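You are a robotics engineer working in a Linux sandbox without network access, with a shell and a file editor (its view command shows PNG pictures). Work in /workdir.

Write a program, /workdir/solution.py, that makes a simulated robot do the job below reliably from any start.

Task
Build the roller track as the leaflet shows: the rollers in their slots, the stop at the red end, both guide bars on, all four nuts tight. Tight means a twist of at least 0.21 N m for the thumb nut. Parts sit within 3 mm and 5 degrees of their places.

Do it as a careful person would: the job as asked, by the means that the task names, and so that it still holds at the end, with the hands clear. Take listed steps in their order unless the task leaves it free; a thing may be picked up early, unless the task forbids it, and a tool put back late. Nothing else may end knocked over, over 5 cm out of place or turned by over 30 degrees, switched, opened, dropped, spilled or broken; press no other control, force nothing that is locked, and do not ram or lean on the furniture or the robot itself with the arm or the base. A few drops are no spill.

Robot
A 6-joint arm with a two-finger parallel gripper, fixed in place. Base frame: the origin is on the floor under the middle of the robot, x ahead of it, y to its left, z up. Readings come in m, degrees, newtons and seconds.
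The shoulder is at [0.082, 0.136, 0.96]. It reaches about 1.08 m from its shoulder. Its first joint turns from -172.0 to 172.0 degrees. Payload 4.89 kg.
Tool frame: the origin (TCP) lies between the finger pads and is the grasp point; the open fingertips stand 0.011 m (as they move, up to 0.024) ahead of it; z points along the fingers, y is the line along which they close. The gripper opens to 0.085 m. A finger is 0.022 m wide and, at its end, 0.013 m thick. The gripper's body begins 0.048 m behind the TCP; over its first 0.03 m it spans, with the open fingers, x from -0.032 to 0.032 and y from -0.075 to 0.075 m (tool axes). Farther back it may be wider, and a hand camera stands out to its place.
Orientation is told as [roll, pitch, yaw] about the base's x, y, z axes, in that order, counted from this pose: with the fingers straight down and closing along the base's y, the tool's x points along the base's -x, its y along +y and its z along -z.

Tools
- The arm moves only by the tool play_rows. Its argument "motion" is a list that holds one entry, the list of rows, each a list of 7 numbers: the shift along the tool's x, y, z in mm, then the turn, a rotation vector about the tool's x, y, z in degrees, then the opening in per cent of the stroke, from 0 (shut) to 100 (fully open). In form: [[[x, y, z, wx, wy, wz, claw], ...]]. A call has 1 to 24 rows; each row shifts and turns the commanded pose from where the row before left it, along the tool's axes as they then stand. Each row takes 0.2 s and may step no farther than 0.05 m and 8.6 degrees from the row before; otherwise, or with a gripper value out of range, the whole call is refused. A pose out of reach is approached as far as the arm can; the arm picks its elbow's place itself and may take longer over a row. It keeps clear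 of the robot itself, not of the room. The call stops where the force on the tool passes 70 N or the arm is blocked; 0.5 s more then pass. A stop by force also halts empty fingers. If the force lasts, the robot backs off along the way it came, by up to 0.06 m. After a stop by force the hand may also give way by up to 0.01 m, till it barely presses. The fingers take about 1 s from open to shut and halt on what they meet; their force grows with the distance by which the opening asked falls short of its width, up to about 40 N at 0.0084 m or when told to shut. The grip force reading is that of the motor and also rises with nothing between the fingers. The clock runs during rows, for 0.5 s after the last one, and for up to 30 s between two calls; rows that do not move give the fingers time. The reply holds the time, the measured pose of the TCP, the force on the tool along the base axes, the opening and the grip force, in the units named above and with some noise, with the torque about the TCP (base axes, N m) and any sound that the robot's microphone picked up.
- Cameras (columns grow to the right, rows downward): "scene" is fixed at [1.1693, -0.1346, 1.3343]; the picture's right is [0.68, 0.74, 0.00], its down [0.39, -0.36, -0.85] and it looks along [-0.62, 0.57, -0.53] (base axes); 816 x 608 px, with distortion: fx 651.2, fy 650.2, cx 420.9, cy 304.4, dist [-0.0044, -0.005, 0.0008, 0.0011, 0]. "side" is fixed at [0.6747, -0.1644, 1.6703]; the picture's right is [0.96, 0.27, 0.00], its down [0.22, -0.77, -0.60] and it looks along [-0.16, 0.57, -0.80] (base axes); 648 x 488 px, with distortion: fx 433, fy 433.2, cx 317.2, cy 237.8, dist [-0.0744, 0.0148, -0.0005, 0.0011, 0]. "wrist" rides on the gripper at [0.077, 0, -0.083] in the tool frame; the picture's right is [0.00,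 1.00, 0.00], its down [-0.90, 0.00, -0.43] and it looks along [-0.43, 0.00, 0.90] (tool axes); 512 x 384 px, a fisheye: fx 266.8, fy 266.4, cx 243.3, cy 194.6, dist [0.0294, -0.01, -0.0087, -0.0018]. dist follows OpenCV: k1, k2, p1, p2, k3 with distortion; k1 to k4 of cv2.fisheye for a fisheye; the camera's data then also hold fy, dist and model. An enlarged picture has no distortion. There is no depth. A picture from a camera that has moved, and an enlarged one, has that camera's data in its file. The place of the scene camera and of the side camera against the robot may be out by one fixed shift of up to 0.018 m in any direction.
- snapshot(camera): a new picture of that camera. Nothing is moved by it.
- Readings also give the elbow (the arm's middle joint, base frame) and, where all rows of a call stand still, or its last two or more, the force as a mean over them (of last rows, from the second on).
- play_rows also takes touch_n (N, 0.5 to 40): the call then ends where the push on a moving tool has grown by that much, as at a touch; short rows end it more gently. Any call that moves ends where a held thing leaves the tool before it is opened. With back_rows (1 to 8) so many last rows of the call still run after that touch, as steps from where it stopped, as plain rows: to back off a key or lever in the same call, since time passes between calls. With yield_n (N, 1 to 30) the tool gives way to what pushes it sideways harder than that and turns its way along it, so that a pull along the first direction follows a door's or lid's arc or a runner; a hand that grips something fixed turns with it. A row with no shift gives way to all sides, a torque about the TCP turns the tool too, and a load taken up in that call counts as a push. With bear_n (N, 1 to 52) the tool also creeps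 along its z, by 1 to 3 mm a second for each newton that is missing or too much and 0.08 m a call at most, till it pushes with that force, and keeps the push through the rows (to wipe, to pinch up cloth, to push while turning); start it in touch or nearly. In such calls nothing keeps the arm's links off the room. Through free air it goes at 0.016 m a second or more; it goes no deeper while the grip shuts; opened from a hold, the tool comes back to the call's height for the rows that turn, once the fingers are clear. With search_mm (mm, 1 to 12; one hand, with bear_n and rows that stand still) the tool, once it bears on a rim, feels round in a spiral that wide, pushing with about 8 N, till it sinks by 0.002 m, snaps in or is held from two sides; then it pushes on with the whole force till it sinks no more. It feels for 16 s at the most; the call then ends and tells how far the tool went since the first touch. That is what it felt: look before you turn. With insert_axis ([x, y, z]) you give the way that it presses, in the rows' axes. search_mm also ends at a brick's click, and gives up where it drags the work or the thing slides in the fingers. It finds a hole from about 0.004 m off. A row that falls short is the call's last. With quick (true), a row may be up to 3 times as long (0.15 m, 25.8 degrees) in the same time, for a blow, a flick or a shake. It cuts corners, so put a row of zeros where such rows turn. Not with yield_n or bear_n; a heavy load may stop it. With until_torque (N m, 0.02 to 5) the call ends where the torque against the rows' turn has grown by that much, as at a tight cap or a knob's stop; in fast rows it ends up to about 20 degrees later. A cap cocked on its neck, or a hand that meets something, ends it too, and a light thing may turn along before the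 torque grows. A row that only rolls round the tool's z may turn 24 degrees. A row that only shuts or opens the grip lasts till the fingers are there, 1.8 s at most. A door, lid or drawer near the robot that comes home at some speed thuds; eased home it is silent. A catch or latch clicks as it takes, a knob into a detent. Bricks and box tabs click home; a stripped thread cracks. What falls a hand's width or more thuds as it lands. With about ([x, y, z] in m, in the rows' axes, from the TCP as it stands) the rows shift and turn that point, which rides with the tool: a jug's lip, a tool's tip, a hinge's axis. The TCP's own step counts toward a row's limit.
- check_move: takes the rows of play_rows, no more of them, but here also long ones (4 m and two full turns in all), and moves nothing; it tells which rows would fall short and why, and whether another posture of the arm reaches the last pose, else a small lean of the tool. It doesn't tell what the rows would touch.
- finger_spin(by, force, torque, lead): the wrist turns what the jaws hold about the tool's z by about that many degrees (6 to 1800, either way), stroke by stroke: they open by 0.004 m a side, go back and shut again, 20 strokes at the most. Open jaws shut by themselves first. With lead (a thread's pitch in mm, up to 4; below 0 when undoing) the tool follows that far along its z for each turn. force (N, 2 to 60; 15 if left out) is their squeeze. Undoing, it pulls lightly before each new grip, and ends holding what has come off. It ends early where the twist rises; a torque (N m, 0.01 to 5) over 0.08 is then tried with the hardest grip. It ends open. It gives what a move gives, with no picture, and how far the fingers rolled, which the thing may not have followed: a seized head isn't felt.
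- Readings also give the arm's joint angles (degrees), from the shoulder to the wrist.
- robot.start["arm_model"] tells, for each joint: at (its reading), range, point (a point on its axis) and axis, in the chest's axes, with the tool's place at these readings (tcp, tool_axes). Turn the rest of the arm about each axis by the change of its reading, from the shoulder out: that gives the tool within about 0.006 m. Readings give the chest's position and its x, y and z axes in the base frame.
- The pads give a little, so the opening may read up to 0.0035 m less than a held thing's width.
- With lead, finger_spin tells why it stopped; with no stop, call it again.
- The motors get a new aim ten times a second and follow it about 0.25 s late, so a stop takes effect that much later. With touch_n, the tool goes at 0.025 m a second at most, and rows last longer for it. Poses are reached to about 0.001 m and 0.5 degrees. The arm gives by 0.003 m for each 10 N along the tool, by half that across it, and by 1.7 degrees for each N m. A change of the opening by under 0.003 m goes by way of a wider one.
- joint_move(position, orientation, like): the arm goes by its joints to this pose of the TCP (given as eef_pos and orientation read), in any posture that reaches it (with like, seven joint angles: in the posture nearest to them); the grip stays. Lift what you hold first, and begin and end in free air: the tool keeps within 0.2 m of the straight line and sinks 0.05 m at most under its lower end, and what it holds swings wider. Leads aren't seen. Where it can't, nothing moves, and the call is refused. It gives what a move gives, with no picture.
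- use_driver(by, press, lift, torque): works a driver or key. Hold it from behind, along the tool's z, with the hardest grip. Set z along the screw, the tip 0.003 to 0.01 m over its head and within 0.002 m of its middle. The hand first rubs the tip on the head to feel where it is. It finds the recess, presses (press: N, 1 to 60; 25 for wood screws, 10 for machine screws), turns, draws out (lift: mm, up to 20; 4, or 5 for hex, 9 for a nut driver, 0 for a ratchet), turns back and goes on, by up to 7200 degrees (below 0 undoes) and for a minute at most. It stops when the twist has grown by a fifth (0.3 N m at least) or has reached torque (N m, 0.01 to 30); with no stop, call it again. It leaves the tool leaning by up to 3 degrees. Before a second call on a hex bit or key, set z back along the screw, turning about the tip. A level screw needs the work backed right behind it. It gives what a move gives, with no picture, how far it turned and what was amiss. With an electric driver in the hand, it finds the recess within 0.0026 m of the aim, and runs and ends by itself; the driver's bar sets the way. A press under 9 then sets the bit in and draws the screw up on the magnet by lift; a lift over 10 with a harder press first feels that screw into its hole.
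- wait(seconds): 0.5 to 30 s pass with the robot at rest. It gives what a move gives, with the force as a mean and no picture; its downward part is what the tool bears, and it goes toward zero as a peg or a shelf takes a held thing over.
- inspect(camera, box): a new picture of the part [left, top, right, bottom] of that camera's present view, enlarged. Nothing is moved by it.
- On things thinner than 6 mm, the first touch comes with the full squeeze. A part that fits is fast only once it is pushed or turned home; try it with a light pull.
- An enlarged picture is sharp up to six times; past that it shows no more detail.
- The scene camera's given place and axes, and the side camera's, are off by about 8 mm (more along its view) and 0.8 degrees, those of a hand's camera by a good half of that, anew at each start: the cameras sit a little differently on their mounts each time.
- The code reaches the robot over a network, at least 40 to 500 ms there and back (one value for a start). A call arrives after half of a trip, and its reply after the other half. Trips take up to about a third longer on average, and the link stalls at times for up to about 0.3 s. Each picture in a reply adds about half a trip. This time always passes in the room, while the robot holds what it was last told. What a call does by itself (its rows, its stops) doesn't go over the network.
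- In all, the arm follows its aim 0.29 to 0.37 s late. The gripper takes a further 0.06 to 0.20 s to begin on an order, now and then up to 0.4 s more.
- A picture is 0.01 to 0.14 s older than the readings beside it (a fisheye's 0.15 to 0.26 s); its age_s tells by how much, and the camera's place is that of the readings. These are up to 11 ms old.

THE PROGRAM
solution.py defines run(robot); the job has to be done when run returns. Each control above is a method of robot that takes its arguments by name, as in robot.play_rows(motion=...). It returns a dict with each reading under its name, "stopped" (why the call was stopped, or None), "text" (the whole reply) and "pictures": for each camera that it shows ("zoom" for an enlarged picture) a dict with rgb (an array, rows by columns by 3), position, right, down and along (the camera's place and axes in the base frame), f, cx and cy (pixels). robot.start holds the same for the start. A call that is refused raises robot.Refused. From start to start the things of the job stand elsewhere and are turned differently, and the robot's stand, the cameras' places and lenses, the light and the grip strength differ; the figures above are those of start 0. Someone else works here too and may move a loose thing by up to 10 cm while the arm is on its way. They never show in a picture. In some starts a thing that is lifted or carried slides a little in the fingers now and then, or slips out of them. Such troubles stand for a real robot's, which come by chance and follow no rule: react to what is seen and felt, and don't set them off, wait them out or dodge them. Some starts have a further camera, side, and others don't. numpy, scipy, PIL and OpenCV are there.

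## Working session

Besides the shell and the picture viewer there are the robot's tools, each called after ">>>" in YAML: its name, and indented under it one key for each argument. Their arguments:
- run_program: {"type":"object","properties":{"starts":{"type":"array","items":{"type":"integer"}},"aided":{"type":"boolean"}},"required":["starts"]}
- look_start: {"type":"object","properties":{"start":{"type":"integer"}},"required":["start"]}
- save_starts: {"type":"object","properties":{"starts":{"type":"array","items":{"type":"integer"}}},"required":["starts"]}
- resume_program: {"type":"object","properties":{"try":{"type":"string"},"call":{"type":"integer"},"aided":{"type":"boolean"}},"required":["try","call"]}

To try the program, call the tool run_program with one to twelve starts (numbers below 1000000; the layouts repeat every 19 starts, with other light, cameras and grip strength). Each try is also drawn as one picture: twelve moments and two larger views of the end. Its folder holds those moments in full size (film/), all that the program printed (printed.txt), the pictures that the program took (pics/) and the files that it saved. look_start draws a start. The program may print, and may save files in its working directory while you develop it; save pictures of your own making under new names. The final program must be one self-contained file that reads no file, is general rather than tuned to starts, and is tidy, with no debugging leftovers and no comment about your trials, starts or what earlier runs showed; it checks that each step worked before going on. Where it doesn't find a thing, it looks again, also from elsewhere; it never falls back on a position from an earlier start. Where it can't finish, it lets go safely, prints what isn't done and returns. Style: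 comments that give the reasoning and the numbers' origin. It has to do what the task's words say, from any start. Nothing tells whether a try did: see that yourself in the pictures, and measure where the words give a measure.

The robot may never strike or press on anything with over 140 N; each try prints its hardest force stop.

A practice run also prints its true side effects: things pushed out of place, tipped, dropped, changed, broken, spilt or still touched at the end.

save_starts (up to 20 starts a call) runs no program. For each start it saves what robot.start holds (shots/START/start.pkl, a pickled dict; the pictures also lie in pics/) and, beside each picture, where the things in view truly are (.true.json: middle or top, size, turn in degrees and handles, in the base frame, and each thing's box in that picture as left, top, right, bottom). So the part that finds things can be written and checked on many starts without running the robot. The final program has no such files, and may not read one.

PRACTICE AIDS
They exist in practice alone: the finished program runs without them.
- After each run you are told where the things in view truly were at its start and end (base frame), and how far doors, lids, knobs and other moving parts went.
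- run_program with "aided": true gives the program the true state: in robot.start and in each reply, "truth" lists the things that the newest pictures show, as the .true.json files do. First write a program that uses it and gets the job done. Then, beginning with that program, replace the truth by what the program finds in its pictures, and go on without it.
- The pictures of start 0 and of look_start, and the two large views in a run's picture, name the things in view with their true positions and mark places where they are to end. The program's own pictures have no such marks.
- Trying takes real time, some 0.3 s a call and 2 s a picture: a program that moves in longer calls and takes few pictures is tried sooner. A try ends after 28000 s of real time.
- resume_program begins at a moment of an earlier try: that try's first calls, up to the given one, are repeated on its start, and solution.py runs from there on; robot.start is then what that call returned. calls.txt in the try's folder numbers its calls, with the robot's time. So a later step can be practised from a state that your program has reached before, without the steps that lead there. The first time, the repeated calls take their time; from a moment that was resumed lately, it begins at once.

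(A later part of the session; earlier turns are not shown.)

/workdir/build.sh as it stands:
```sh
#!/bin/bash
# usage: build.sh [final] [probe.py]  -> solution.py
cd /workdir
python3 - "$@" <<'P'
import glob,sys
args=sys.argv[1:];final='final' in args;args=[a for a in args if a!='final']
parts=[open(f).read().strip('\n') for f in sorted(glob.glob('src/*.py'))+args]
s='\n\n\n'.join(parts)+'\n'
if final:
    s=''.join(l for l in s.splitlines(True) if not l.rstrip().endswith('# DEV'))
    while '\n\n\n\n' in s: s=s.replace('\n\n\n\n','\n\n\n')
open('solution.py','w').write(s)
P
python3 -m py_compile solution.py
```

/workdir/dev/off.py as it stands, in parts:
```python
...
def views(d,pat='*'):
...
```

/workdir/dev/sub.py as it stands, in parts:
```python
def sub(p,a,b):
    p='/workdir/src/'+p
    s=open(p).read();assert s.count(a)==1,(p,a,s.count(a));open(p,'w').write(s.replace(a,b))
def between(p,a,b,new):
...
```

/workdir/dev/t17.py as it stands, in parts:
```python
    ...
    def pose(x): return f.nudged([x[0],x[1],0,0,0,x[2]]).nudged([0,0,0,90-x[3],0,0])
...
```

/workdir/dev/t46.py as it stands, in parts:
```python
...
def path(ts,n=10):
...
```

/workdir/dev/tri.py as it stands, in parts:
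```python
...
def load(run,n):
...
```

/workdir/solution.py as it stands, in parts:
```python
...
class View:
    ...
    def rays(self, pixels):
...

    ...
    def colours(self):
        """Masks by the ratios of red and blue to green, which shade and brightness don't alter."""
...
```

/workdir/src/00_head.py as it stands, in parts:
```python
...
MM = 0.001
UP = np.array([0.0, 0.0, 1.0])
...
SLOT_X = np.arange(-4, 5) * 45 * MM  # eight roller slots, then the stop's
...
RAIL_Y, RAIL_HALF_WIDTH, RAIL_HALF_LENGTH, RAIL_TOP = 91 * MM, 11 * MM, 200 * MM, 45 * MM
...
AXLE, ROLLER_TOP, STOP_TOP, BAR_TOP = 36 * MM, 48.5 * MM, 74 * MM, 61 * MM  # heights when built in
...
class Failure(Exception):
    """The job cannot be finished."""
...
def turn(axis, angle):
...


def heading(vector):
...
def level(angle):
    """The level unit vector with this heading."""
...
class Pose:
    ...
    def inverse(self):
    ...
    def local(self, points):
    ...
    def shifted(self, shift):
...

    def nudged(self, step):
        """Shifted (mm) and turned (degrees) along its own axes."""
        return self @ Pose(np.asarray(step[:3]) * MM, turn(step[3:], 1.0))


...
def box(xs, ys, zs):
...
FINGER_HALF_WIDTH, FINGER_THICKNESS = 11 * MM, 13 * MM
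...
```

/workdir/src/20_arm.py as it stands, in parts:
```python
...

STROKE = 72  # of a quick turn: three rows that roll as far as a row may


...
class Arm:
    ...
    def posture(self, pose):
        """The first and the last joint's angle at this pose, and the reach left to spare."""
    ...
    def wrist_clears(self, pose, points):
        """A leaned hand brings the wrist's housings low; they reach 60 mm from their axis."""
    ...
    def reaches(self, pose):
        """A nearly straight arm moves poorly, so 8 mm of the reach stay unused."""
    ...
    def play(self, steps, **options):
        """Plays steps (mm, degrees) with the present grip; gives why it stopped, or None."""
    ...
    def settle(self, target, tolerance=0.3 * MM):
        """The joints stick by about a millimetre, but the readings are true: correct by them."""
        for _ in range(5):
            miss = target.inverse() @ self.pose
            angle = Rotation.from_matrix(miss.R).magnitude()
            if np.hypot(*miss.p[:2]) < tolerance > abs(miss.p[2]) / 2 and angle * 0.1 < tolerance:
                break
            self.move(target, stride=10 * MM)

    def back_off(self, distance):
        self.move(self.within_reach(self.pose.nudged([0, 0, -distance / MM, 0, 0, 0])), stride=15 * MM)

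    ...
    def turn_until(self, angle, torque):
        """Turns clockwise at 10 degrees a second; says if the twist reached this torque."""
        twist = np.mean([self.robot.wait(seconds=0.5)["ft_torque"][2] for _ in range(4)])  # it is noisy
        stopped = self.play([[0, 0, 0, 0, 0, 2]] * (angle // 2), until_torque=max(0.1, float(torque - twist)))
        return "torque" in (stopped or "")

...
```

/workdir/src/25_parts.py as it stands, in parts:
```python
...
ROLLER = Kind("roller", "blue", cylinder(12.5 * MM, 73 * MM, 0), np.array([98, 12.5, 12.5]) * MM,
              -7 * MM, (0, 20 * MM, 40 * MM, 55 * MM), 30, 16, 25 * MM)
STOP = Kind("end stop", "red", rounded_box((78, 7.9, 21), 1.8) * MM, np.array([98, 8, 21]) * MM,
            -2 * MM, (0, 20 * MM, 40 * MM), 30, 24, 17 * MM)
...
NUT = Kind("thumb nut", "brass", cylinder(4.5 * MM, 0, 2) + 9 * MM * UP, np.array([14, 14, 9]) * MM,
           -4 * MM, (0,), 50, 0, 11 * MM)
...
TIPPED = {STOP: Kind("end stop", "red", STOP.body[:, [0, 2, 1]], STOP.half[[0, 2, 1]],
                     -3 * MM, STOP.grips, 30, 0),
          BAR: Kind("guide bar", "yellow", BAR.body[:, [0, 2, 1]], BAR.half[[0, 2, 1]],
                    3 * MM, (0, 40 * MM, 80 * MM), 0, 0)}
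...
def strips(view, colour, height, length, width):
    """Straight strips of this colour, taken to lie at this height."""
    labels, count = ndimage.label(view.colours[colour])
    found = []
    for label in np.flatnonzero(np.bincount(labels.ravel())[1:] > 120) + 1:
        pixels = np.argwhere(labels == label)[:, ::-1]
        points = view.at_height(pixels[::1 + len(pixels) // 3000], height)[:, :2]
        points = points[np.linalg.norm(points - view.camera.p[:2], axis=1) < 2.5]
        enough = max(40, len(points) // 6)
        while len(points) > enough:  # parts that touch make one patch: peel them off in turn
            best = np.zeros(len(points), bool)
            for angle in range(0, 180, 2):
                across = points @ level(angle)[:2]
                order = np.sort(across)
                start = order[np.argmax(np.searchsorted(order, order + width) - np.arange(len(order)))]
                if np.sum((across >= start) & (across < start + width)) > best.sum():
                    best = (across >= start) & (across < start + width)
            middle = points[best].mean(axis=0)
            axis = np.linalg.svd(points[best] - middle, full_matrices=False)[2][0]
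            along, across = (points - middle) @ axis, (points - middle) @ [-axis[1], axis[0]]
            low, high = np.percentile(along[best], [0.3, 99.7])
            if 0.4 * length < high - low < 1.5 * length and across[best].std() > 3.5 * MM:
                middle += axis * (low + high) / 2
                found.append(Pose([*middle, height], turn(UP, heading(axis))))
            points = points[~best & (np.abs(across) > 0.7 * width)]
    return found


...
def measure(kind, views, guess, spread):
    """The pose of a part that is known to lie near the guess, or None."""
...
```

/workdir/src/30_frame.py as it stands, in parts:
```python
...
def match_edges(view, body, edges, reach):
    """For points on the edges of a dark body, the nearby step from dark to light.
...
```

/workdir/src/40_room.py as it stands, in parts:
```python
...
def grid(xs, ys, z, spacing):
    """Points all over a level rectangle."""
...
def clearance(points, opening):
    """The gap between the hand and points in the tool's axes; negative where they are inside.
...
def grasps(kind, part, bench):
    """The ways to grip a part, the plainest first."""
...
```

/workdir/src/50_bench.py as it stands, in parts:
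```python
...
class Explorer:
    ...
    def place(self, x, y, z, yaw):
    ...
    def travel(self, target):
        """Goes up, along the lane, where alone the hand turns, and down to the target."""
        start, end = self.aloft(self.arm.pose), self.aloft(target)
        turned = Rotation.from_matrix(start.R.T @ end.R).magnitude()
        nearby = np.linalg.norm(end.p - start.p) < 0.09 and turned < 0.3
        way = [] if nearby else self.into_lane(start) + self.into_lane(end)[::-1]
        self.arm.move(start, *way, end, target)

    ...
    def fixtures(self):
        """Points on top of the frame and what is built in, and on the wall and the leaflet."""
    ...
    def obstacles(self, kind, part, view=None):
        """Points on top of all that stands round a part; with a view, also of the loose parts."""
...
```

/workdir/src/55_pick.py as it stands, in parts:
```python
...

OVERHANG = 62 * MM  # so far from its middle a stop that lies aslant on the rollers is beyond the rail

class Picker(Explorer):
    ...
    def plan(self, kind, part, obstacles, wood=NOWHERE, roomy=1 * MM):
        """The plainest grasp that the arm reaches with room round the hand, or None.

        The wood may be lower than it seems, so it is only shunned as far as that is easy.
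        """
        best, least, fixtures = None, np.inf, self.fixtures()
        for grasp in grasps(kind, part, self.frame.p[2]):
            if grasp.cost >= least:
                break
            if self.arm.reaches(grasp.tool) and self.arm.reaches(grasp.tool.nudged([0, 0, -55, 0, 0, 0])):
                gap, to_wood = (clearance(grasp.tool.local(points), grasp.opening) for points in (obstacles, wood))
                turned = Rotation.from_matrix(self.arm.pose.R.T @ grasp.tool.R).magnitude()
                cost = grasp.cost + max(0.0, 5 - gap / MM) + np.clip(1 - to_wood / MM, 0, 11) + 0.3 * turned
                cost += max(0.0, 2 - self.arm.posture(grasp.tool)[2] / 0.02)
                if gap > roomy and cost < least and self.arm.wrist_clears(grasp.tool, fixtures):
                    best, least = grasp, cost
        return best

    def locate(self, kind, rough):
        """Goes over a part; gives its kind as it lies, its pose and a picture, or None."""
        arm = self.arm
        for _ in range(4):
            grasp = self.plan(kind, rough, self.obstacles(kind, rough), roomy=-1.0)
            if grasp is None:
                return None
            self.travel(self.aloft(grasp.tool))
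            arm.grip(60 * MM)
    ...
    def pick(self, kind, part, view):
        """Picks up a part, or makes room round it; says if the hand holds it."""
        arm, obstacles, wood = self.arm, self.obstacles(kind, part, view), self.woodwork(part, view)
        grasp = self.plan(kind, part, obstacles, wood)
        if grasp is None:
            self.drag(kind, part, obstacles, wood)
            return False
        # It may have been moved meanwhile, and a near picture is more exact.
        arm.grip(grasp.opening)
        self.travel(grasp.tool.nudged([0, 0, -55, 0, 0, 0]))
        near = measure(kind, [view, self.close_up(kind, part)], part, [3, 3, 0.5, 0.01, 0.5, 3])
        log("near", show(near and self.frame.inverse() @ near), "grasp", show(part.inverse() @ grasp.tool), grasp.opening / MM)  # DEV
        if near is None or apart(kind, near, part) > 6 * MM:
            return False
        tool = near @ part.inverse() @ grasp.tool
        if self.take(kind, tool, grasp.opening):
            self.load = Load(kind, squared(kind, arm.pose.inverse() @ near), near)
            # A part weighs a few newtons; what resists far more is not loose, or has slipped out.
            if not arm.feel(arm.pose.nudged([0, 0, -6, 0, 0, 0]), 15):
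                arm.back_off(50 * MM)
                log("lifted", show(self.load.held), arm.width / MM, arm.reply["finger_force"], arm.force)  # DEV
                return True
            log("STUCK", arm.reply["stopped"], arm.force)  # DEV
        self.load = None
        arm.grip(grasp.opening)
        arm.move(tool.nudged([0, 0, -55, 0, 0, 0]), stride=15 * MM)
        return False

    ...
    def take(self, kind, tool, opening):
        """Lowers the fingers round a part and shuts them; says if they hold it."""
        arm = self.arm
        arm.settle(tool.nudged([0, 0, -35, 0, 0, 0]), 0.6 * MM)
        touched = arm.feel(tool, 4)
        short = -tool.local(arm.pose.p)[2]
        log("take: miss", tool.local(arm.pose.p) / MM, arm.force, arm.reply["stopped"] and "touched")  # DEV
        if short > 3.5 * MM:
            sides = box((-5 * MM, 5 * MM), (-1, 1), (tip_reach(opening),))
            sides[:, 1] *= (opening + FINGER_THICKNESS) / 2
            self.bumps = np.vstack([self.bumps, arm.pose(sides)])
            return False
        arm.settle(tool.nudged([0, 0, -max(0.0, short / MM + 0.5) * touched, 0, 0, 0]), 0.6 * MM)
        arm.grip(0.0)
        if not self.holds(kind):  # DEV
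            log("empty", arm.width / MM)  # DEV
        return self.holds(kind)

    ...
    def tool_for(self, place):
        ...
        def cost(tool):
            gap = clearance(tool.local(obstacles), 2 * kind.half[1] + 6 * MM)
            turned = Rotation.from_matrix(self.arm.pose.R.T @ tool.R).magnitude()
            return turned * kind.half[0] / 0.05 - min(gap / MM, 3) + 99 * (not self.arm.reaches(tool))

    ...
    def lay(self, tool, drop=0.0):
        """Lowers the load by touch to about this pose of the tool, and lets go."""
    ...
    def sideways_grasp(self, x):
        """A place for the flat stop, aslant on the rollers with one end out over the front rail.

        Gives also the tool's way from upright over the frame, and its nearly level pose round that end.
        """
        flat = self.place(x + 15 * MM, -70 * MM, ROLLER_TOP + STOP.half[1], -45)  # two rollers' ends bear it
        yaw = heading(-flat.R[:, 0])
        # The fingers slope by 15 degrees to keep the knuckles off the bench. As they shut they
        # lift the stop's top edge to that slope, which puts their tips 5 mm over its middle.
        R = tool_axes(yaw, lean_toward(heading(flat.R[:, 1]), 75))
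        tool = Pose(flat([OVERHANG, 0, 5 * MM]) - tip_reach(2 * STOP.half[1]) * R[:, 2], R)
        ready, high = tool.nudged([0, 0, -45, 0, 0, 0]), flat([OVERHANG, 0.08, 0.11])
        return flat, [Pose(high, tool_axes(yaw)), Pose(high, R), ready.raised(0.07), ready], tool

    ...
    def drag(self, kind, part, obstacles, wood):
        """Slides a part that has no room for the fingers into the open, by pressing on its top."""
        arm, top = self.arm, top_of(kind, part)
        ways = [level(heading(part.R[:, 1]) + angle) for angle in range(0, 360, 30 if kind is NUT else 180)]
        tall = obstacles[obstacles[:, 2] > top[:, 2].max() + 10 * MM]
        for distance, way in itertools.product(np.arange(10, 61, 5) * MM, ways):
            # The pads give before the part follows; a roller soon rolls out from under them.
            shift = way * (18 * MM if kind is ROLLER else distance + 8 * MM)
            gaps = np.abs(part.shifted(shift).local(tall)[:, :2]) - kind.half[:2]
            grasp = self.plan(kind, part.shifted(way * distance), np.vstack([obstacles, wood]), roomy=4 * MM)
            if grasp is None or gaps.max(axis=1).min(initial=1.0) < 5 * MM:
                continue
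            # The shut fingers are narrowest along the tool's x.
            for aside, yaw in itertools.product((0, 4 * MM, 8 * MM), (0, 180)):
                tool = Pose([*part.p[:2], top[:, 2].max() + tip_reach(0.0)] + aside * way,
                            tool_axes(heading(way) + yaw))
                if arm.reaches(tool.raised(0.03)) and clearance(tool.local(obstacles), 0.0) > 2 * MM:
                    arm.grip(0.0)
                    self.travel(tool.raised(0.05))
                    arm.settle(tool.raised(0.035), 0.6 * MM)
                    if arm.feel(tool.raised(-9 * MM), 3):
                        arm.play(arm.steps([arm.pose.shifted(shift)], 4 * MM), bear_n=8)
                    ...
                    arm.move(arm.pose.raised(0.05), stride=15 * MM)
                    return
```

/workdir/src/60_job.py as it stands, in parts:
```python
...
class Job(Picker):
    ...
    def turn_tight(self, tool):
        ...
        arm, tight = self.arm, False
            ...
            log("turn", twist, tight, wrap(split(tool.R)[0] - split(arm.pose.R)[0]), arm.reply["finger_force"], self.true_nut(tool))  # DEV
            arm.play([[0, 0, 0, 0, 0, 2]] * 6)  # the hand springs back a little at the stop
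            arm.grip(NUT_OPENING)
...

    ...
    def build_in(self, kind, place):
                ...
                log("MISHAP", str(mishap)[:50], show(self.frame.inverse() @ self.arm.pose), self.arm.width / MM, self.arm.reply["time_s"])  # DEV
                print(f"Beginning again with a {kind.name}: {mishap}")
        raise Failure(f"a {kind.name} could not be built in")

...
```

View /workdir/view/a.png

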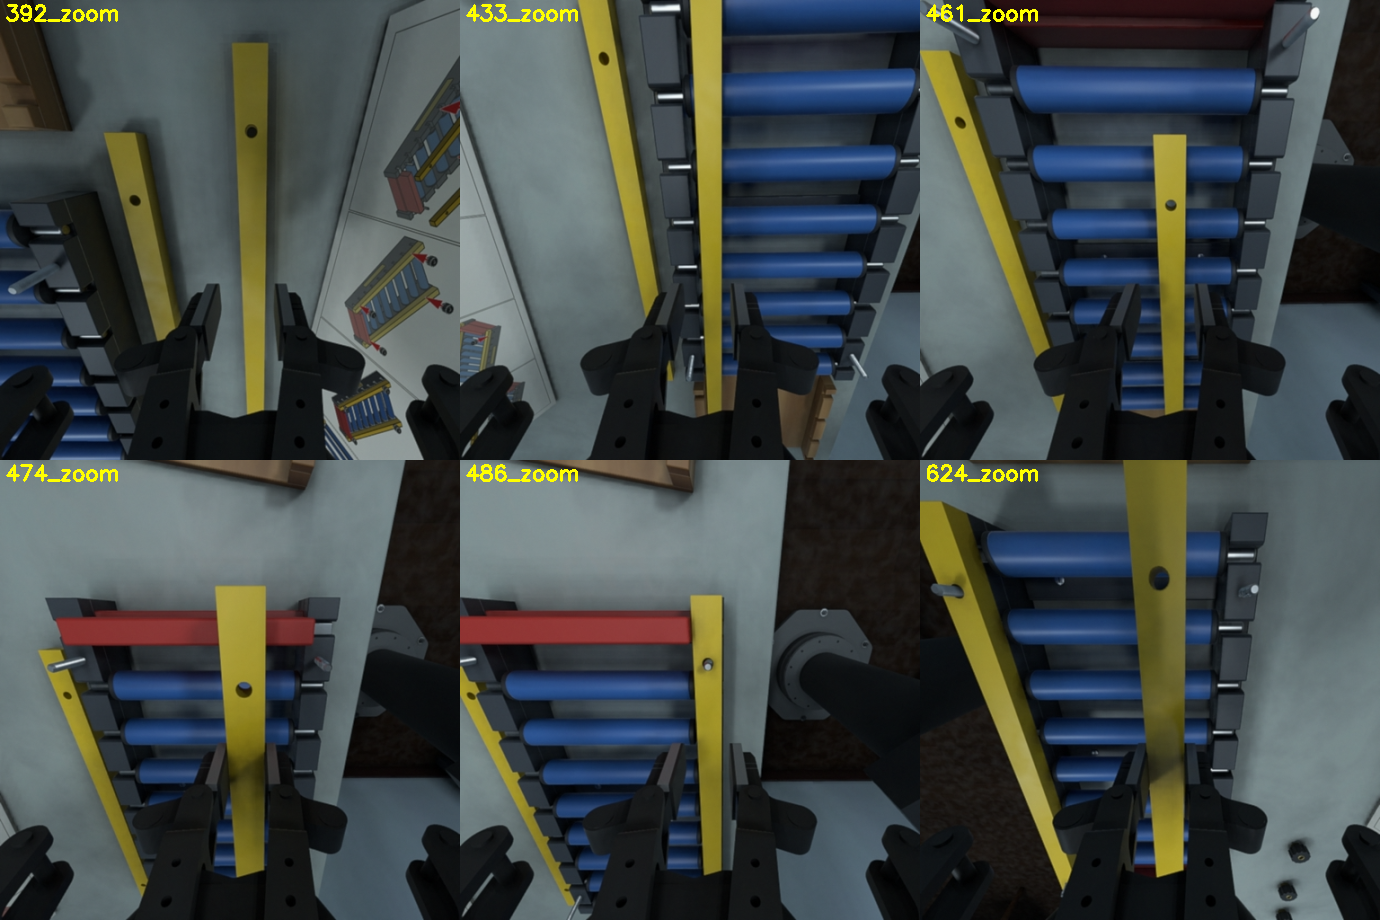

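```bash
cd /workdir; cat src/30_frame.py; ./build.sh final; awk 'length>110{print FILENAME": "FNR": "length}' solution.py | wc -l; awk 'length>100' solution.py | wc -l; wc solution.py; python3 -m pyflakes solution.py 2>&1 | head
```

```text
# ---------------------------------------------------------------------------- the frame

def frame_boxes():
    """The rails' teeth and the cross pieces, each as (x from, x to, y from, y to, height)."""
    mouth = 6 * MM  # half a slot's width at the top of its chamfers
    starts = [-RAIL_HALF_LENGTH, *(SLOT_X + mouth)]
    ends = [*(SLOT_X - mouth), RAIL_HALF_LENGTH]
    teeth = [(x0, x1, y - RAIL_HALF_WIDTH, y + RAIL_HALF_WIDTH, RAIL_TOP)
             for y in (-RAIL_Y, RAIL_Y) for x0, x1 in zip(starts, ends)]
    return teeth, [(x - half, x + half, -RAIL_INNER, RAIL_INNER, top) for x, half, top in CROSS_PIECES]


def frame_edges(view, frame):
    """Points on the frame's outline against the bench in this view, and their outward normals.

    A side that faces away from the camera ends in its top edge, any other at the bench.
    """
    teeth, crosses = frame_boxes()
    edges = [([x, y, top], [0, side, 0]) for x0, x1, y0, y1, top in teeth
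             for y, side in ((y0, -1), (y1, 1)) for x in np.linspace(x0, x1, 6)[1:-1]
             if abs(y) > RAIL_Y or not any(c0 < x < c1 for c0, c1, *_ in crosses)]
    edges += [([x, y, top], [side, 0, 0]) for x0, x1, y0, y1, top in crosses
              for x, side in ((x0, -1), (x1, 1)) for y in np.linspace(y0, y1, 26)[2:-2]]
    points, normals = np.array(edges, float).swapaxes(0, 1)
    points[:, 2] *= np.sum((points - frame.local(view.camera.p)) * normals, axis=1) > 0
    seen = view.sees(frame(points), 8)
    return points[seen], normals[seen]


def edge_contrast(view, frame, places, gap):
    """For places near the frame's, how many edge points are lighter gap mm outside than inside."""
    points, normals = frame_edges(view, frame)
    if len(points) < 40:
        return np.zeros(len(places))
    green = view.rgb[..., 1]  # red is dark in it; yellow must be no lighter than the bench
    grey = np.log(np.minimum(green, np.percentile(green, 70)).astype(np.float32) + 10)
    outer, inner = (sample(grey, view.project([place(points + side * gap * MM * normals)
                                               for place in places])) for side in (1, -1))
    return np.tanh((outer - inner) / 0.3).sum(axis=1)


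def align_frame(view, frame, gap, shifts, heights, yaws):
    """Of these shifts (mm) and turns of the frame, the one with most contrast, and that."""
    places = [frame.nudged([x, y, z, 0, 0, yaw])
              for x, y, z, yaw in itertools.product(shifts, shifts, heights, yaws)]
    contrast = edge_contrast(view, frame, places, gap)
    return places[np.argmax(contrast)], contrast.max()


def spot_frame(view):
    """The frame as it appears in one picture from above, or None.

    Any red strip may be its cross piece; the right one has the frame's edges running from it.
    The height is left free: it takes up the camera's error along its view.
    """
    x, _, top = CROSS_PIECES[-1]
    steps = np.arange(-3, 4)
    found = []
    for strip in strips(view, "red", BENCH_HEIGHT + top, 2 * RAIL_INNER, 24 * MM):
        for side in (-90, 90):
            R = turn(UP, heading(strip.R[:, 0]) + side)
            guess = Pose([*strip.p[:2], BENCH_HEIGHT] - x * R[:, 0], R)
            found.append(align_frame(view, guess, 8, 7 * steps, (-10, 0, 10), 2 * steps))
    frame, contrast = max(found, key=lambda entry: entry[1], default=(None, 0.0))
    if contrast < 120:  # of about 250 edge points
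        return None
    for gap in (5, 3):
        frame, _ = align_frame(view, frame, gap, gap * steps / 2, gap * steps[1:-1], gap * steps / 8)
    return frame


def crisp_edges(view, frame):
    """The frame's top edges that hide the shade at their foot: points, directions, normals."""
    points, normals = frame_edges(view, frame)
    crisp = np.sum(unit(points - frame.local(view.camera.p)) * normals, axis=1) > 0.22
    return points[crisp], np.cross(UP, normals[crisp]), normals[crisp]


def finger_edges():
    """The same for the outline of the wide open pads, in the tool's axes."""
    inner, tip, half = 41.9, 9.2, 9.5  # mm, as the rounded pads show in calibrated pictures
    edges = []
    for side in (-1, 1):
        edges += [([half, side * y, tip], [0, 1, 0], [0, 0, 1]) for y in inner + np.arange(2.0, 5.1)]
        edges += [([x, side * inner, tip], [1, 0, 0], [0, -side, 0]) for x in np.arange(-6, 7, 2.0)]
        edges += [([-half, side * inner, z], [0, 0, 1], [0, -side, 0]) for z in tip - np.arange(5, 32, 3.0)]
    points, along, normals = np.array(edges).swapaxes(0, 1)
    return points * MM, along, normals


def match_edges(view, body, edges, reach):
    """For points on the edges of a dark body, the nearby step from dark to light.

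    Gives the points in the body's axes, the pixels found and the edges' normals there.
    """
    points, along, normals = edges
    pixels = view.project(body(points))
    across = unit(view.project(body(points + along * MM)) - pixels)[:, ::-1] * [1, -1]
    outward = view.project(body(points + normals * MM)) - pixels
    across *= np.sign(np.sum(across * outward, axis=1))[:, None]
    span = max(3, int(reach * view.focal[0] / np.linalg.norm(view.camera.p - body.p)))
    steps = np.arange(-span, span + 1)
    green = cv2.GaussianBlur(view.rgb[..., 1].astype(np.float32), (0, 0), 1.0)  # red is dark here
    lines = pixels[:, None] + across[:, None] * steps[:, None]
    profile = sample(green, lines)
    slope = np.gradient(profile, axis=1)
    peak = np.argmax(slope[:, 1:-1] * np.exp(-(steps[1:-1] / span) ** 2), axis=1) + 1
    rows = np.arange(len(points))
    before, top, after = (slope[rows, peak + k] for k in (-1, 0, 1))
    offset = steps[peak] + 0.5 * (after - before) / np.maximum(2 * top - before - after, 1e-3)
    good = (top > 0.07 * profile[rows, peak]) & (top > 3) & (top >= np.maximum(before, after))
    good &= view.inside(lines[:, 0]) & view.inside(lines[:, -1])
    return points[good], (pixels + across * offset[:, None])[good], across[good]


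def calibrate(views, apparent, bench):
    """Fits the frame's place and the wrist camera's mounting error to the edges in the views.

    apparent is the frame as it shows with the hand turned as in the first view; views turned
    against that set the camera's error apart from the frame's place, and the near fingers set
    its shift apart from its tilt. Gives the frame, the camera's true pose within its stated
    one, and the share of the frame's edge points that agree to 0.4 mm.
    """
    def unpack(x):
        return frame.nudged([x[0], x[1], 0, 0, 0, x[2]]), ORIGIN.nudged(x[3:9])

    def misses(x, matches):
        place, mount = unpack(x)
        found = []
        for view, body, points, pixels, normals in matches:
            points = (body or place)(points)
            miss = np.sum((view.project(points, view.stated @ mount) - pixels) * normals, axis=1)
            distance = np.linalg.norm(points - view.stated.p, axis=1)
            found.append((miss + x[9]) / view.focal[0] * distance / MM)  # blur fattens dark things
        return np.concatenate(found)

    # A first guess: the sideways error of the camera that fits all the views at once.
    first = views[0].tool.R
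    errors = box(np.arange(-21, 22, 1.5) * MM, np.arange(-21, 22, 1.5) * MM, (apparent.p[2] - bench,))
    contrast = sum(edge_contrast(view, apparent, [apparent.shifted((first - view.tool.R) @ error)
                                                  for error in errors], 3) for view in views)
    shift = first @ errors[np.argmax(contrast)]
    frame = apparent.shifted(shift)
    x = np.array([0, 0, 0, *shift @ views[0].stated.R / MM, 0, 0, 0, 0])
    # The mounting is good to about 5 mm and half a degree, which holds it where views don't.
    spread = np.array([99, 99, 99, 5, 5, 5, 0.5, 0.5, 0.5, 0.3])
    for reach in (5, 3, 3, 2, 1.5):
        place, mount = unpack(x)
        for view in views:
            view.camera = view.stated @ mount
        edges = [crisp_edges(view, place) for view in views]
        matches = [(view, None, *match_edges(view, place, crisp, reach * MM)) for view, crisp in zip(views, edges)]
        fingers = [(view, view.tool, *match_edges(view, view.tool, finger_edges(), reach * MM))
                   for view in views if reach < 5]
        for scale in (reach / 2, reach / 8):
            x = least_squares(lambda x: np.concatenate([soften(misses(x, matches + fingers), scale),
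                                                        0.2 * x / spread]), x, max_nfev=30).x
    return *unpack(x), np.sum(np.abs(misses(x, matches)) < 0.4) / sum(len(points) for points, *_ in edges)
7
72
 1798 11942 91603 solution.py
python3.13: No module named pyflakes
```

```bash
cd /workdir && awk 'length>106{print FNR": "length": "$0}' solution.py; cat > dev/unused.py <<'E'
import ast,re,collections
src=open('/workdir/solution.py').read();t=ast.parse(src)
names=set()
for n in ast.walk(t):
    if isinstance(n,(ast.FunctionDef,ast.ClassDef)): names.add(n.name)
for n in t.body:
    if isinstance(n,ast.Assign):
        for x in ast.walk(n.targets[0]):
            if isinstance(x,ast.Name): names.add(x.id)
    if isinstance(n,(ast.Import,ast.ImportFrom)):
        for a in n.names: names.add(a.asname or a.name)
used=collections.Counter()
for n in ast.walk(t):
    if isinstance(n,ast.Name) and isinstance(n.ctx,ast.Load): used[n.id]+=1
    if isinstance(n,ast.Attribute) and isinstance(n.ctx,ast.Load): used[n.attr]+=1
print('unused globals',[n for n in names if not used[n] and not n.startswith('__')])
for f in ast.walk(t):
    if isinstance(f,ast.FunctionDef):
        st={x.id for x in ast.walk(f) if isinstance(x,ast.Name) and isinstance(x.ctx,ast.Store)}|{a.arg for a in f.args.args}
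        ld={x.id for x in ast.walk(f) if isinstance(x,ast.Name) and isinstance(x.ctx,ast.Load)}
        u=[s for s in st-ld if s not in('_','self')]
        if u: print(f.name,u)
attrs={x.attr for x in ast.walk(t) if isinstance(x,ast.Attribute) and isinstance(x.ctx,ast.Store)}
print('unused attrs',[a for a in attrs if not used[a]])
import builtins
allst={x.id for x in ast.walk(t) if isinstance(x,ast.Name) and isinstance(x.ctx,ast.Store)}|names|{a.arg for x in ast.walk(t) if isinstance(x,ast.arguments) for a in x.args+([x.vararg] if x.vararg else [])+([x.kwarg] if x.kwarg else [])}|{x.name for x in ast.walk(t) if isinstance(x,ast.ExceptHandler)}
print('undefined',{x.id for x in ast.walk(t) if isinstance(x,ast.Name) and x.id not in allst and not hasattr(builtins,x.id)})
E
python3 dev/unused.py; cat dev/lg.sh build.sh
```

```text
153: 110:     links = np.vstack([box((-19, 19), (inner + 3, inner + 45), (tip - 45,)), box((-19, 19), (8, 78), (-60,))])
155: 108:     return [body * [1, side, 1] * MM for body in (finger, knuckle, links) for side in (-1, 1)] + [palm * MM]
406: 111:         self.play([np.zeros(6)] * 3, bear_n=6, search_mm=radius / MM, insert_axis=(-UP @ self.pose.R).tolist())
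419: 110:         stopped = self.play([[0, 0, 0, 0, 0, 2]] * (angle // 2), until_torque=max(0.1, float(torque - twist)))
740: 111:     distance = np.linalg.lstsq(np.column_stack([rays[0], -rays[1]]), views[1].camera.p - eye, rcond=None)[0][0]
773: 110:     for rise, lying in itertools.product((8 * MM * (kind is ROLLER), 0.025, 0.045), (kind, TIPPED.get(kind))):
887: 108:         edges += [([-half, side * inner, z], [0, 0, 1], [0, -side, 0]) for z in tip - np.arange(5, 32, 3.0)]
953: 115:         matches = [(view, None, *match_edges(view, place, crisp, reach * MM)) for view, crisp in zip(views, edges)]
1066: 109:         lowest = tips[2] - abs(R[2, 0]) * FINGER_HALF_WIDTH - abs(R[2, 1]) * (opening / 2 + FINGER_THICKNESS)
1086: 115: STATIONS = [(0.40, 0.0, -45), (0.30, 0.28, -15), (0.0, 0.2, 0), (-0.30, 0.28, 25), (-0.40, 0.0, 45), (0, -0.02, 0)]
1322: 115:                 gap, to_wood = (clearance(grasp.tool.local(points), grasp.opening) for points in (obstacles, wood))
1324: 108:                 cost = grasp.cost + max(0.0, 5 - gap / MM) + np.clip(1 - to_wood / MM, 0, 11) + 0.3 * turned
1362: 119:             rough = part.nudged([60 * np.sign(part.local(view.camera.p)[0]), 0, 0, 0, 0, 0])  # its hole is further out
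1452: 108:         part = measure(kind, [view], view.tool @ held, [4, 0.5, 2, 0.01 if kind is ROLLER else 0.5, 6, 0.5])
1497: 113:         self.lay(tool, 2 * MM * (self.load.kind is NUT))  # the lower corners of leaned fingers sink as they open
1523: 109:         tabs = [grid((end - 4 * MM, end + 4 * MM), (y - 3 * MM, y + 3 * MM), 0, MM) for y in (-0.015, 0.015)]
1534: 109:         flat = self.place(x + 15 * MM, -70 * MM, ROLLER_TOP + STOP.half[1], -45)  # two rollers' ends bear it
1549: 109:         for x in SLOT_X[5:0:-1]:  # the level hand points away from the robot, and the elbow must not fold up
1572: 108:         ways = [level(heading(part.R[:, 1]) + angle) for angle in range(0, 360, 30 if kind is NUT else 180)]
1578: 109:             grasp = self.plan(kind, part.shifted(way * distance), np.vstack([obstacles, wood]), roomy=4 * MM)
unused globals ['run']
strips ['count']
unused attrs []
undefined set()
#!/bin/bash
# digest of the logs: only what is unusual
for d in "$@"; do python3 - $d <<'P'
import sys,re
L=open(sys.argv[1]+'/log.txt').read().split('\n');n=1;out=[];past=[];ff=0
def nums(s): return [float(x) for x in re.findall(r'-?\d+\.?\d*(?:e[-+]\d+)?',s)]
lift=None;trials=0
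for l in L:
    w=l.split(' ')[0];v=nums(l);add=lambda t=l:out.append(f'#{n} '+t)
    if w=='BUILT': n+=1
    elif w=='START': y0=v[1] if v else None;turns=[]
    elif w=='turn': turns.append('%d'%v[1]);ff=v[2]
    elif w=='nut':
        past.append('%.1f/%s/%s'%(v[0],'+'.join(turns),'%d'%((y0-v[2])%360) if y0 is not None and len(v)>2 else '?'))
    elif w=='sits':
        if 'None' in l or abs(v[2])>3.8 or abs(v[4])>2.2 or abs(v[0])>3.5: add()
    elif w=='shows':
        if 'None' in l or ('nut' not in l and v[-1]<.88) or ('nut' in l and max(map(abs,v[:2]))>2): add()
    elif w=='lifted': lift=v
    elif w=='in':
        if 'None' in l or abs(v[0]-lift[0])>2 or abs(v[2]-lift[2])>2.8 or abs(v[4]-lift[4])>2.5: add(l+' was '+str(lift[:5]))
    elif w in('seat','search'):
        if abs(v[2])>2 or w=='search': add(w+' '+str(v[:3]))
    elif w=='take:':
        if 'touched' in l: add('take '+str(v[:3]))
    elif l.startswith('  trial'): trials+=1
    elif w in('locate','near'):
        if 'None' in l or 'False' in l or (trials>1 and w=='locate' and 0): add(l+f' t{trials}')
        trials=0
    elif w=='frame': out.append('agree %.2f'%v[-1])
    elif w=='survey': add(l[:20])
    elif w in('drag','empty'): add(l[:50])
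    elif w.isupper(): add()
print('==',sys.argv[1],'built',n-1,'top/turns/past',*past,'grip',ff)
print(' | '.join(re.sub(r' +',' ',o).replace(',','')[:150] for o in out[:50]))
P
done
#!/bin/bash
# usage: build.sh [final] [probe.py]  -> solution.py
cd /workdir
python3 - "$@" <<'P'
import glob,sys
args=sys.argv[1:];final='final' in args;args=[a for a in args if a!='final']
parts=[open(f).read().strip('\n') for f in sorted(glob.glob('src/*.py'))+args]
s='\n\n\n'.join(parts)+'\n'
if final:
    s=''.join(l for l in s.splitlines(True) if not l.rstrip().endswith('# DEV'))
    while '\n\n\n\n' in s: s=s.replace('\n\n\n\n','\n\n\n')
open('solution.py','w').write(s)
P
python3 -m py_compile solution.py
```

```bash
cd /workdir && python3 - <<'E'
import sys; sys.path.insert(0,'dev')
from sub import *
sub('00_head.py','''    links = np.vstack([box((-19, 19), (inner + 3, inner + 45), (tip - 45,)), box((-19, 19), (8, 78), (-60,))])
    palm = box((-32, 15), (-40, 40), (-60, -50))
    return [body * [1, side, 1] * MM for body in (finger, knuckle, links) for side in (-1, 1)] + [palm * MM]''','''    links = np.vstack([box((-19, 19), (inner + 3, inner + 45), (tip - 45,)),
                       box((-19, 19), (8, 78), (-60,))])
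    palm = box((-32, 15), (0, 40), (-60, -50))
    return [body * [1, side, 1] * MM for body in (finger, knuckle, links, palm) for side in (-1, 1)]''')
sub('20_arm.py','''        self.play([np.zeros(6)] * 3, bear_n=6, search_mm=radius / MM, insert_axis=(-UP @ self.pose.R).tolist())''','''        down = (-UP @ self.pose.R).tolist()
        self.play([STILL] * 3, bear_n=6, search_mm=radius / MM, insert_axis=down)''')
sub('20_arm.py','''        stopped = self.play([[0, 0, 0, 0, 0, 2]] * (angle // 2), until_torque=max(0.1, float(torque - twist)))''','''        stopped = self.play([SLOW_TURN] * (angle // 2), until_torque=max(0.1, float(torque - twist)))''')
sub('20_arm.py','''STROKE = 72  # of a quick turn: three rows that roll as far as a row may
''','''STILL = np.zeros(6)  # a step that only gives the arm or the fingers time
SLOW_TURN = np.array([0, 0, 0, 0, 0, 2])  # a step of a clockwise turn at 10 degrees a second
STROKE = 72  # of a quick turn: three rows that roll as far as a row may
''')
sub('20_arm.py','"""Turns clockwise at 10 degrees a second; says','"""Turns slowly clockwise; says')
import re
for f in ('20_arm.py','60_job.py'):
    p='/workdir/src/'+f;s=open(p).read()
    s=s.replace('[np.zeros(6)]','[STILL]').replace('[[0, 0, 0, 0, 0, 2]] * 6','[SLOW_TURN] * 6');open(p,'w').write(s)
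sub('25_parts.py','''    distance = np.linalg.lstsq(np.column_stack([rays[0], -rays[1]]), views[1].camera.p - eye, rcond=None)[0][0]''','''    distance, _ = np.linalg.pinv(np.column_stack([rays[0], -rays[1]])) @ (views[1].camera.p - eye)''')
sub('25_parts.py','''    for rise, lying in itertools.product((8 * MM * (kind is ROLLER), 0.025, 0.045), (kind, TIPPED.get(kind))):''','''    rises = (8 * MM if kind is ROLLER else 0.0, 25 * MM, RAIL_TOP)  # a holder lifts a roller by 14 mm
    for rise, lying in itertools.product(rises, (kind, TIPPED.get(kind))):''')
sub('25_parts.py','labels, count = ndimage.label(view.colours[colour])','labels, _ = ndimage.label(view.colours[colour])')
sub('30_frame.py','''        edges += [([-half, side * inner, z], [0, 0, 1], [0, -side, 0]) for z in tip - np.arange(5, 32, 3.0)]''','''        edges += [([-half, side * inner, tip - z], [0, 0, 1], [0, -side, 0]) for z in range(5, 32, 3)]''')
sub('30_frame.py','''        matches = [(view, None, *match_edges(view, place, crisp, reach * MM)) for view, crisp in zip(views, edges)]''','''        matches = [(view, None, *match_edges(view, place, crisp, reach * MM))
                   for view, crisp in zip(views, edges)]''')
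sub('40_room.py','''        lowest = tips[2] - abs(R[2, 0]) * FINGER_HALF_WIDTH - abs(R[2, 1]) * (opening / 2 + FINGER_THICKNESS)''','''        lowest = tips[2] - np.abs(R[2, :2]) @ [FINGER_HALF_WIDTH, opening / 2 + FINGER_THICKNESS]''')
sub('50_bench.py','''STATIONS = [(0.40, 0.0, -45), (0.30, 0.28, -15), (0.0, 0.2, 0), (-0.30, 0.28, 25), (-0.40, 0.0, 45), (0, -0.02, 0)]''','''STATIONS = [(0.40, 0.0, -45), (0.30, 0.28, -15), (0.0, 0.2, 0), (-0.30, 0.28, 25), (-0.40, 0.0, 45),
            (0.0, -0.02, 0)]''')
between('55_pick.py','        best, least, fixtures = None','    def locate(','''        arm, fixtures = self.arm, self.fixtures()
        best, least = None, np.inf
        for grasp in grasps(kind, part, self.frame.p[2]):
            if grasp.cost >= least:
                break
            tool = grasp.tool
            if arm.reaches(tool) and arm.reaches(tool.backed(APPROACH)):
                gap, to_wood = (clearance(tool.local(points), grasp.opening) for points in (obstacles, wood))
                cramped = max(0.0, 5 - gap / MM) + np.clip(1 - to_wood / MM, 0, 11)
                stretched = max(0.0, 2 - arm.posture(tool)[2] / 0.02)
                cost = grasp.cost + cramped + stretched + 0.3 * arm.pose.turn_to(tool)
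                if gap > roomy and cost < least and arm.wrist_clears(tool, fixtures):
                    best, least = grasp, cost
        return best

''')
sub('00_head.py','''    def nudged(self, step):''','''    def backed(self, distance):
        """Drawn back along its own z: for the tool, against the way the fingers point."""
        return self.shifted(-distance * self.R[:, 2])

    def turn_to(self, other):
        """How far (radians) the other pose is turned against this one."""
        return Rotation.from_matrix(self.R.T @ other.R).magnitude()

    def nudged(self, step):''')
sub('55_pick.py','OVERHANG = 62','APPROACH = 55 * MM  # the hand comes straight along its fingers from so far\nOVERHANG = 62')
p='/workdir/src/55_pick.py';s=open(p).read()
s=s.replace('.nudged([0, 0, -55, 0, 0, 0])','.backed(APPROACH)').replace('.nudged([0, 0, -6, 0, 0, 0])','.backed(6 * MM)').replace('.nudged([0, 0, -35, 0, 0, 0])','.backed(35 * MM)').replace('.nudged([0, 0, -45, 0, 0, 0])','.backed(45 * MM)')
s=s.replace('tool.nudged([0, 0, -max(0.0, short / MM + 0.5) * touched, 0, 0, 0])','tool.backed(max(0.0, short + 0.5 * MM) * touched)')
s=s.replace('''            turned = Rotation.from_matrix(self.arm.pose.R.T @ tool.R).magnitude()
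            return turned * kind.half[0] / 0.05 - min''','''            sweep = self.arm.pose.turn_to(tool) * kind.half[0]
            return sweep / 0.05 - min''')
open(p,'w').write(s)
sub('20_arm.py','self.pose.nudged([0, 0, -distance / MM, 0, 0, 0])','self.pose.backed(distance)')
sub('20_arm.py','''            miss = target.inverse() @ self.pose
            angle = Rotation.from_matrix(miss.R).magnitude()
            if np.hypot(*miss.p[:2]) < tolerance > abs(miss.p[2]) / 2 and angle * 0.1 < tolerance:
                break''','''            x, y, z = target.local(self.pose.p)
            if max(np.hypot(x, y), abs(z) / 2, 0.1 * target.turn_to(self.pose)) < tolerance:  # a part's end is 0.1 m out
                break''')
sub('50_bench.py','''        turned = Rotation.from_matrix(start.R.T @ end.R).magnitude()
        nearby = np.linalg.norm(end.p - start.p) < 0.09 and turned < 0.3''','''        nearby = np.linalg.norm(end.p - start.p) < 0.09 and start.turn_to(end) < 0.3''')
sub('55_pick.py','''            rough = part.nudged([60 * np.sign(part.local(view.camera.p)[0]), 0, 0, 0, 0, 0])  # its hole is further out''','''            # The hole must be behind the camera.
            rough = part.shifted(0.06 * np.sign(part.local(view.camera.p)[0]) * part.R[:, 0])''')
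sub('55_pick.py','''        part = measure(kind, [view], view.tool @ held, [4, 0.5, 2, 0.01 if kind is ROLLER else 0.5, 6, 0.5])''','''        spread = [4, 0.5, 2, 0.01 if kind is ROLLER else 0.5, 6, 0.5]  # only what the pads let it do
        part = measure(kind, [view], view.tool @ held, spread)''')
sub('55_pick.py','''        self.lay(tool, 2 * MM * (self.load.kind is NUT))  # the lower corners of leaned fingers sink as they open''','''        self.lay(tool, 2 * MM if self.load.kind is NUT else 0.0)  # leaned fingers need room to open''')
sub('55_pick.py','''        tabs = [grid((end - 4 * MM, end + 4 * MM), (y - 3 * MM, y + 3 * MM), 0, MM) for y in (-0.015, 0.015)]''','''        tabs = [grid((-4 * MM, 4 * MM), (-3 * MM, 3 * MM), 0, MM) + [end, y, 0] for y in (-0.015, 0.015)]''')
sub('55_pick.py','''        flat = self.place(x + 15 * MM, -70 * MM, ROLLER_TOP + STOP.half[1], -45)  # two rollers' ends bear it''','''        flat = self.place(x + 15 * MM, -70 * MM, ROLLER_TOP + STOP.half[1], -45)  # two rollers bear it''')
sub('55_pick.py','''        for x in SLOT_X[5:0:-1]:  # the level hand points away from the robot, and the elbow must not fold up
''','''        # The level hand brings the wrist toward the shoulder, and the elbow folds up at 0.16 m.
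        for x in SLOT_X[5:0:-1]:
''')
sub('55_pick.py','''        ways = [level(heading(part.R[:, 1]) + angle) for angle in range(0, 360, 30 if kind is NUT else 180)]''','''        ways = [turn(UP, angle) @ level(heading(part.R[:, 1]))
                for angle in range(0, 360, 30 if kind is NUT else 180)]''')
sub('55_pick.py','''            grasp = self.plan(kind, part.shifted(way * distance), np.vstack([obstacles, wood]), roomy=4 * MM)''','''            grasp = self.plan(kind, part.shifted(way * distance), around, roomy=4 * MM)''')
sub('55_pick.py','''        tall = obstacles[obstacles[:, 2] > top[:, 2].max() + 10 * MM]
''','''        around = np.vstack([obstacles, wood])
        tall = obstacles[obstacles[:, 2] > top[:, 2].max() + 10 * MM]
''')
sub('60_job.py','print(f"Beginning again with a {kind.name}: {mishap}")','print(f"Beginning again with the {kind.name}: {mishap}")')
sub('60_job.py','raise Failure(f"a {kind.name} could not be built in")','raise Failure(f"the {kind.name} could not be built in")')
E
./build.sh final;  awk 'length>106{print FNR": "length": "$0}' solution.py; python3 dev/unused.py; ./build.sh; cp solution.py dev/sol_046.py
```

```text
399: 121:             if max(np.hypot(x, y), abs(z) / 2, 0.1 * target.turn_to(self.pose)) < tolerance:  # a part's end is 0.1 m out
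1338: 109:                 gap, to_wood = (clearance(tool.local(points), grasp.opening) for points in (obstacles, wood))
unused globals ['run']
unused attrs []
undefined set()
```

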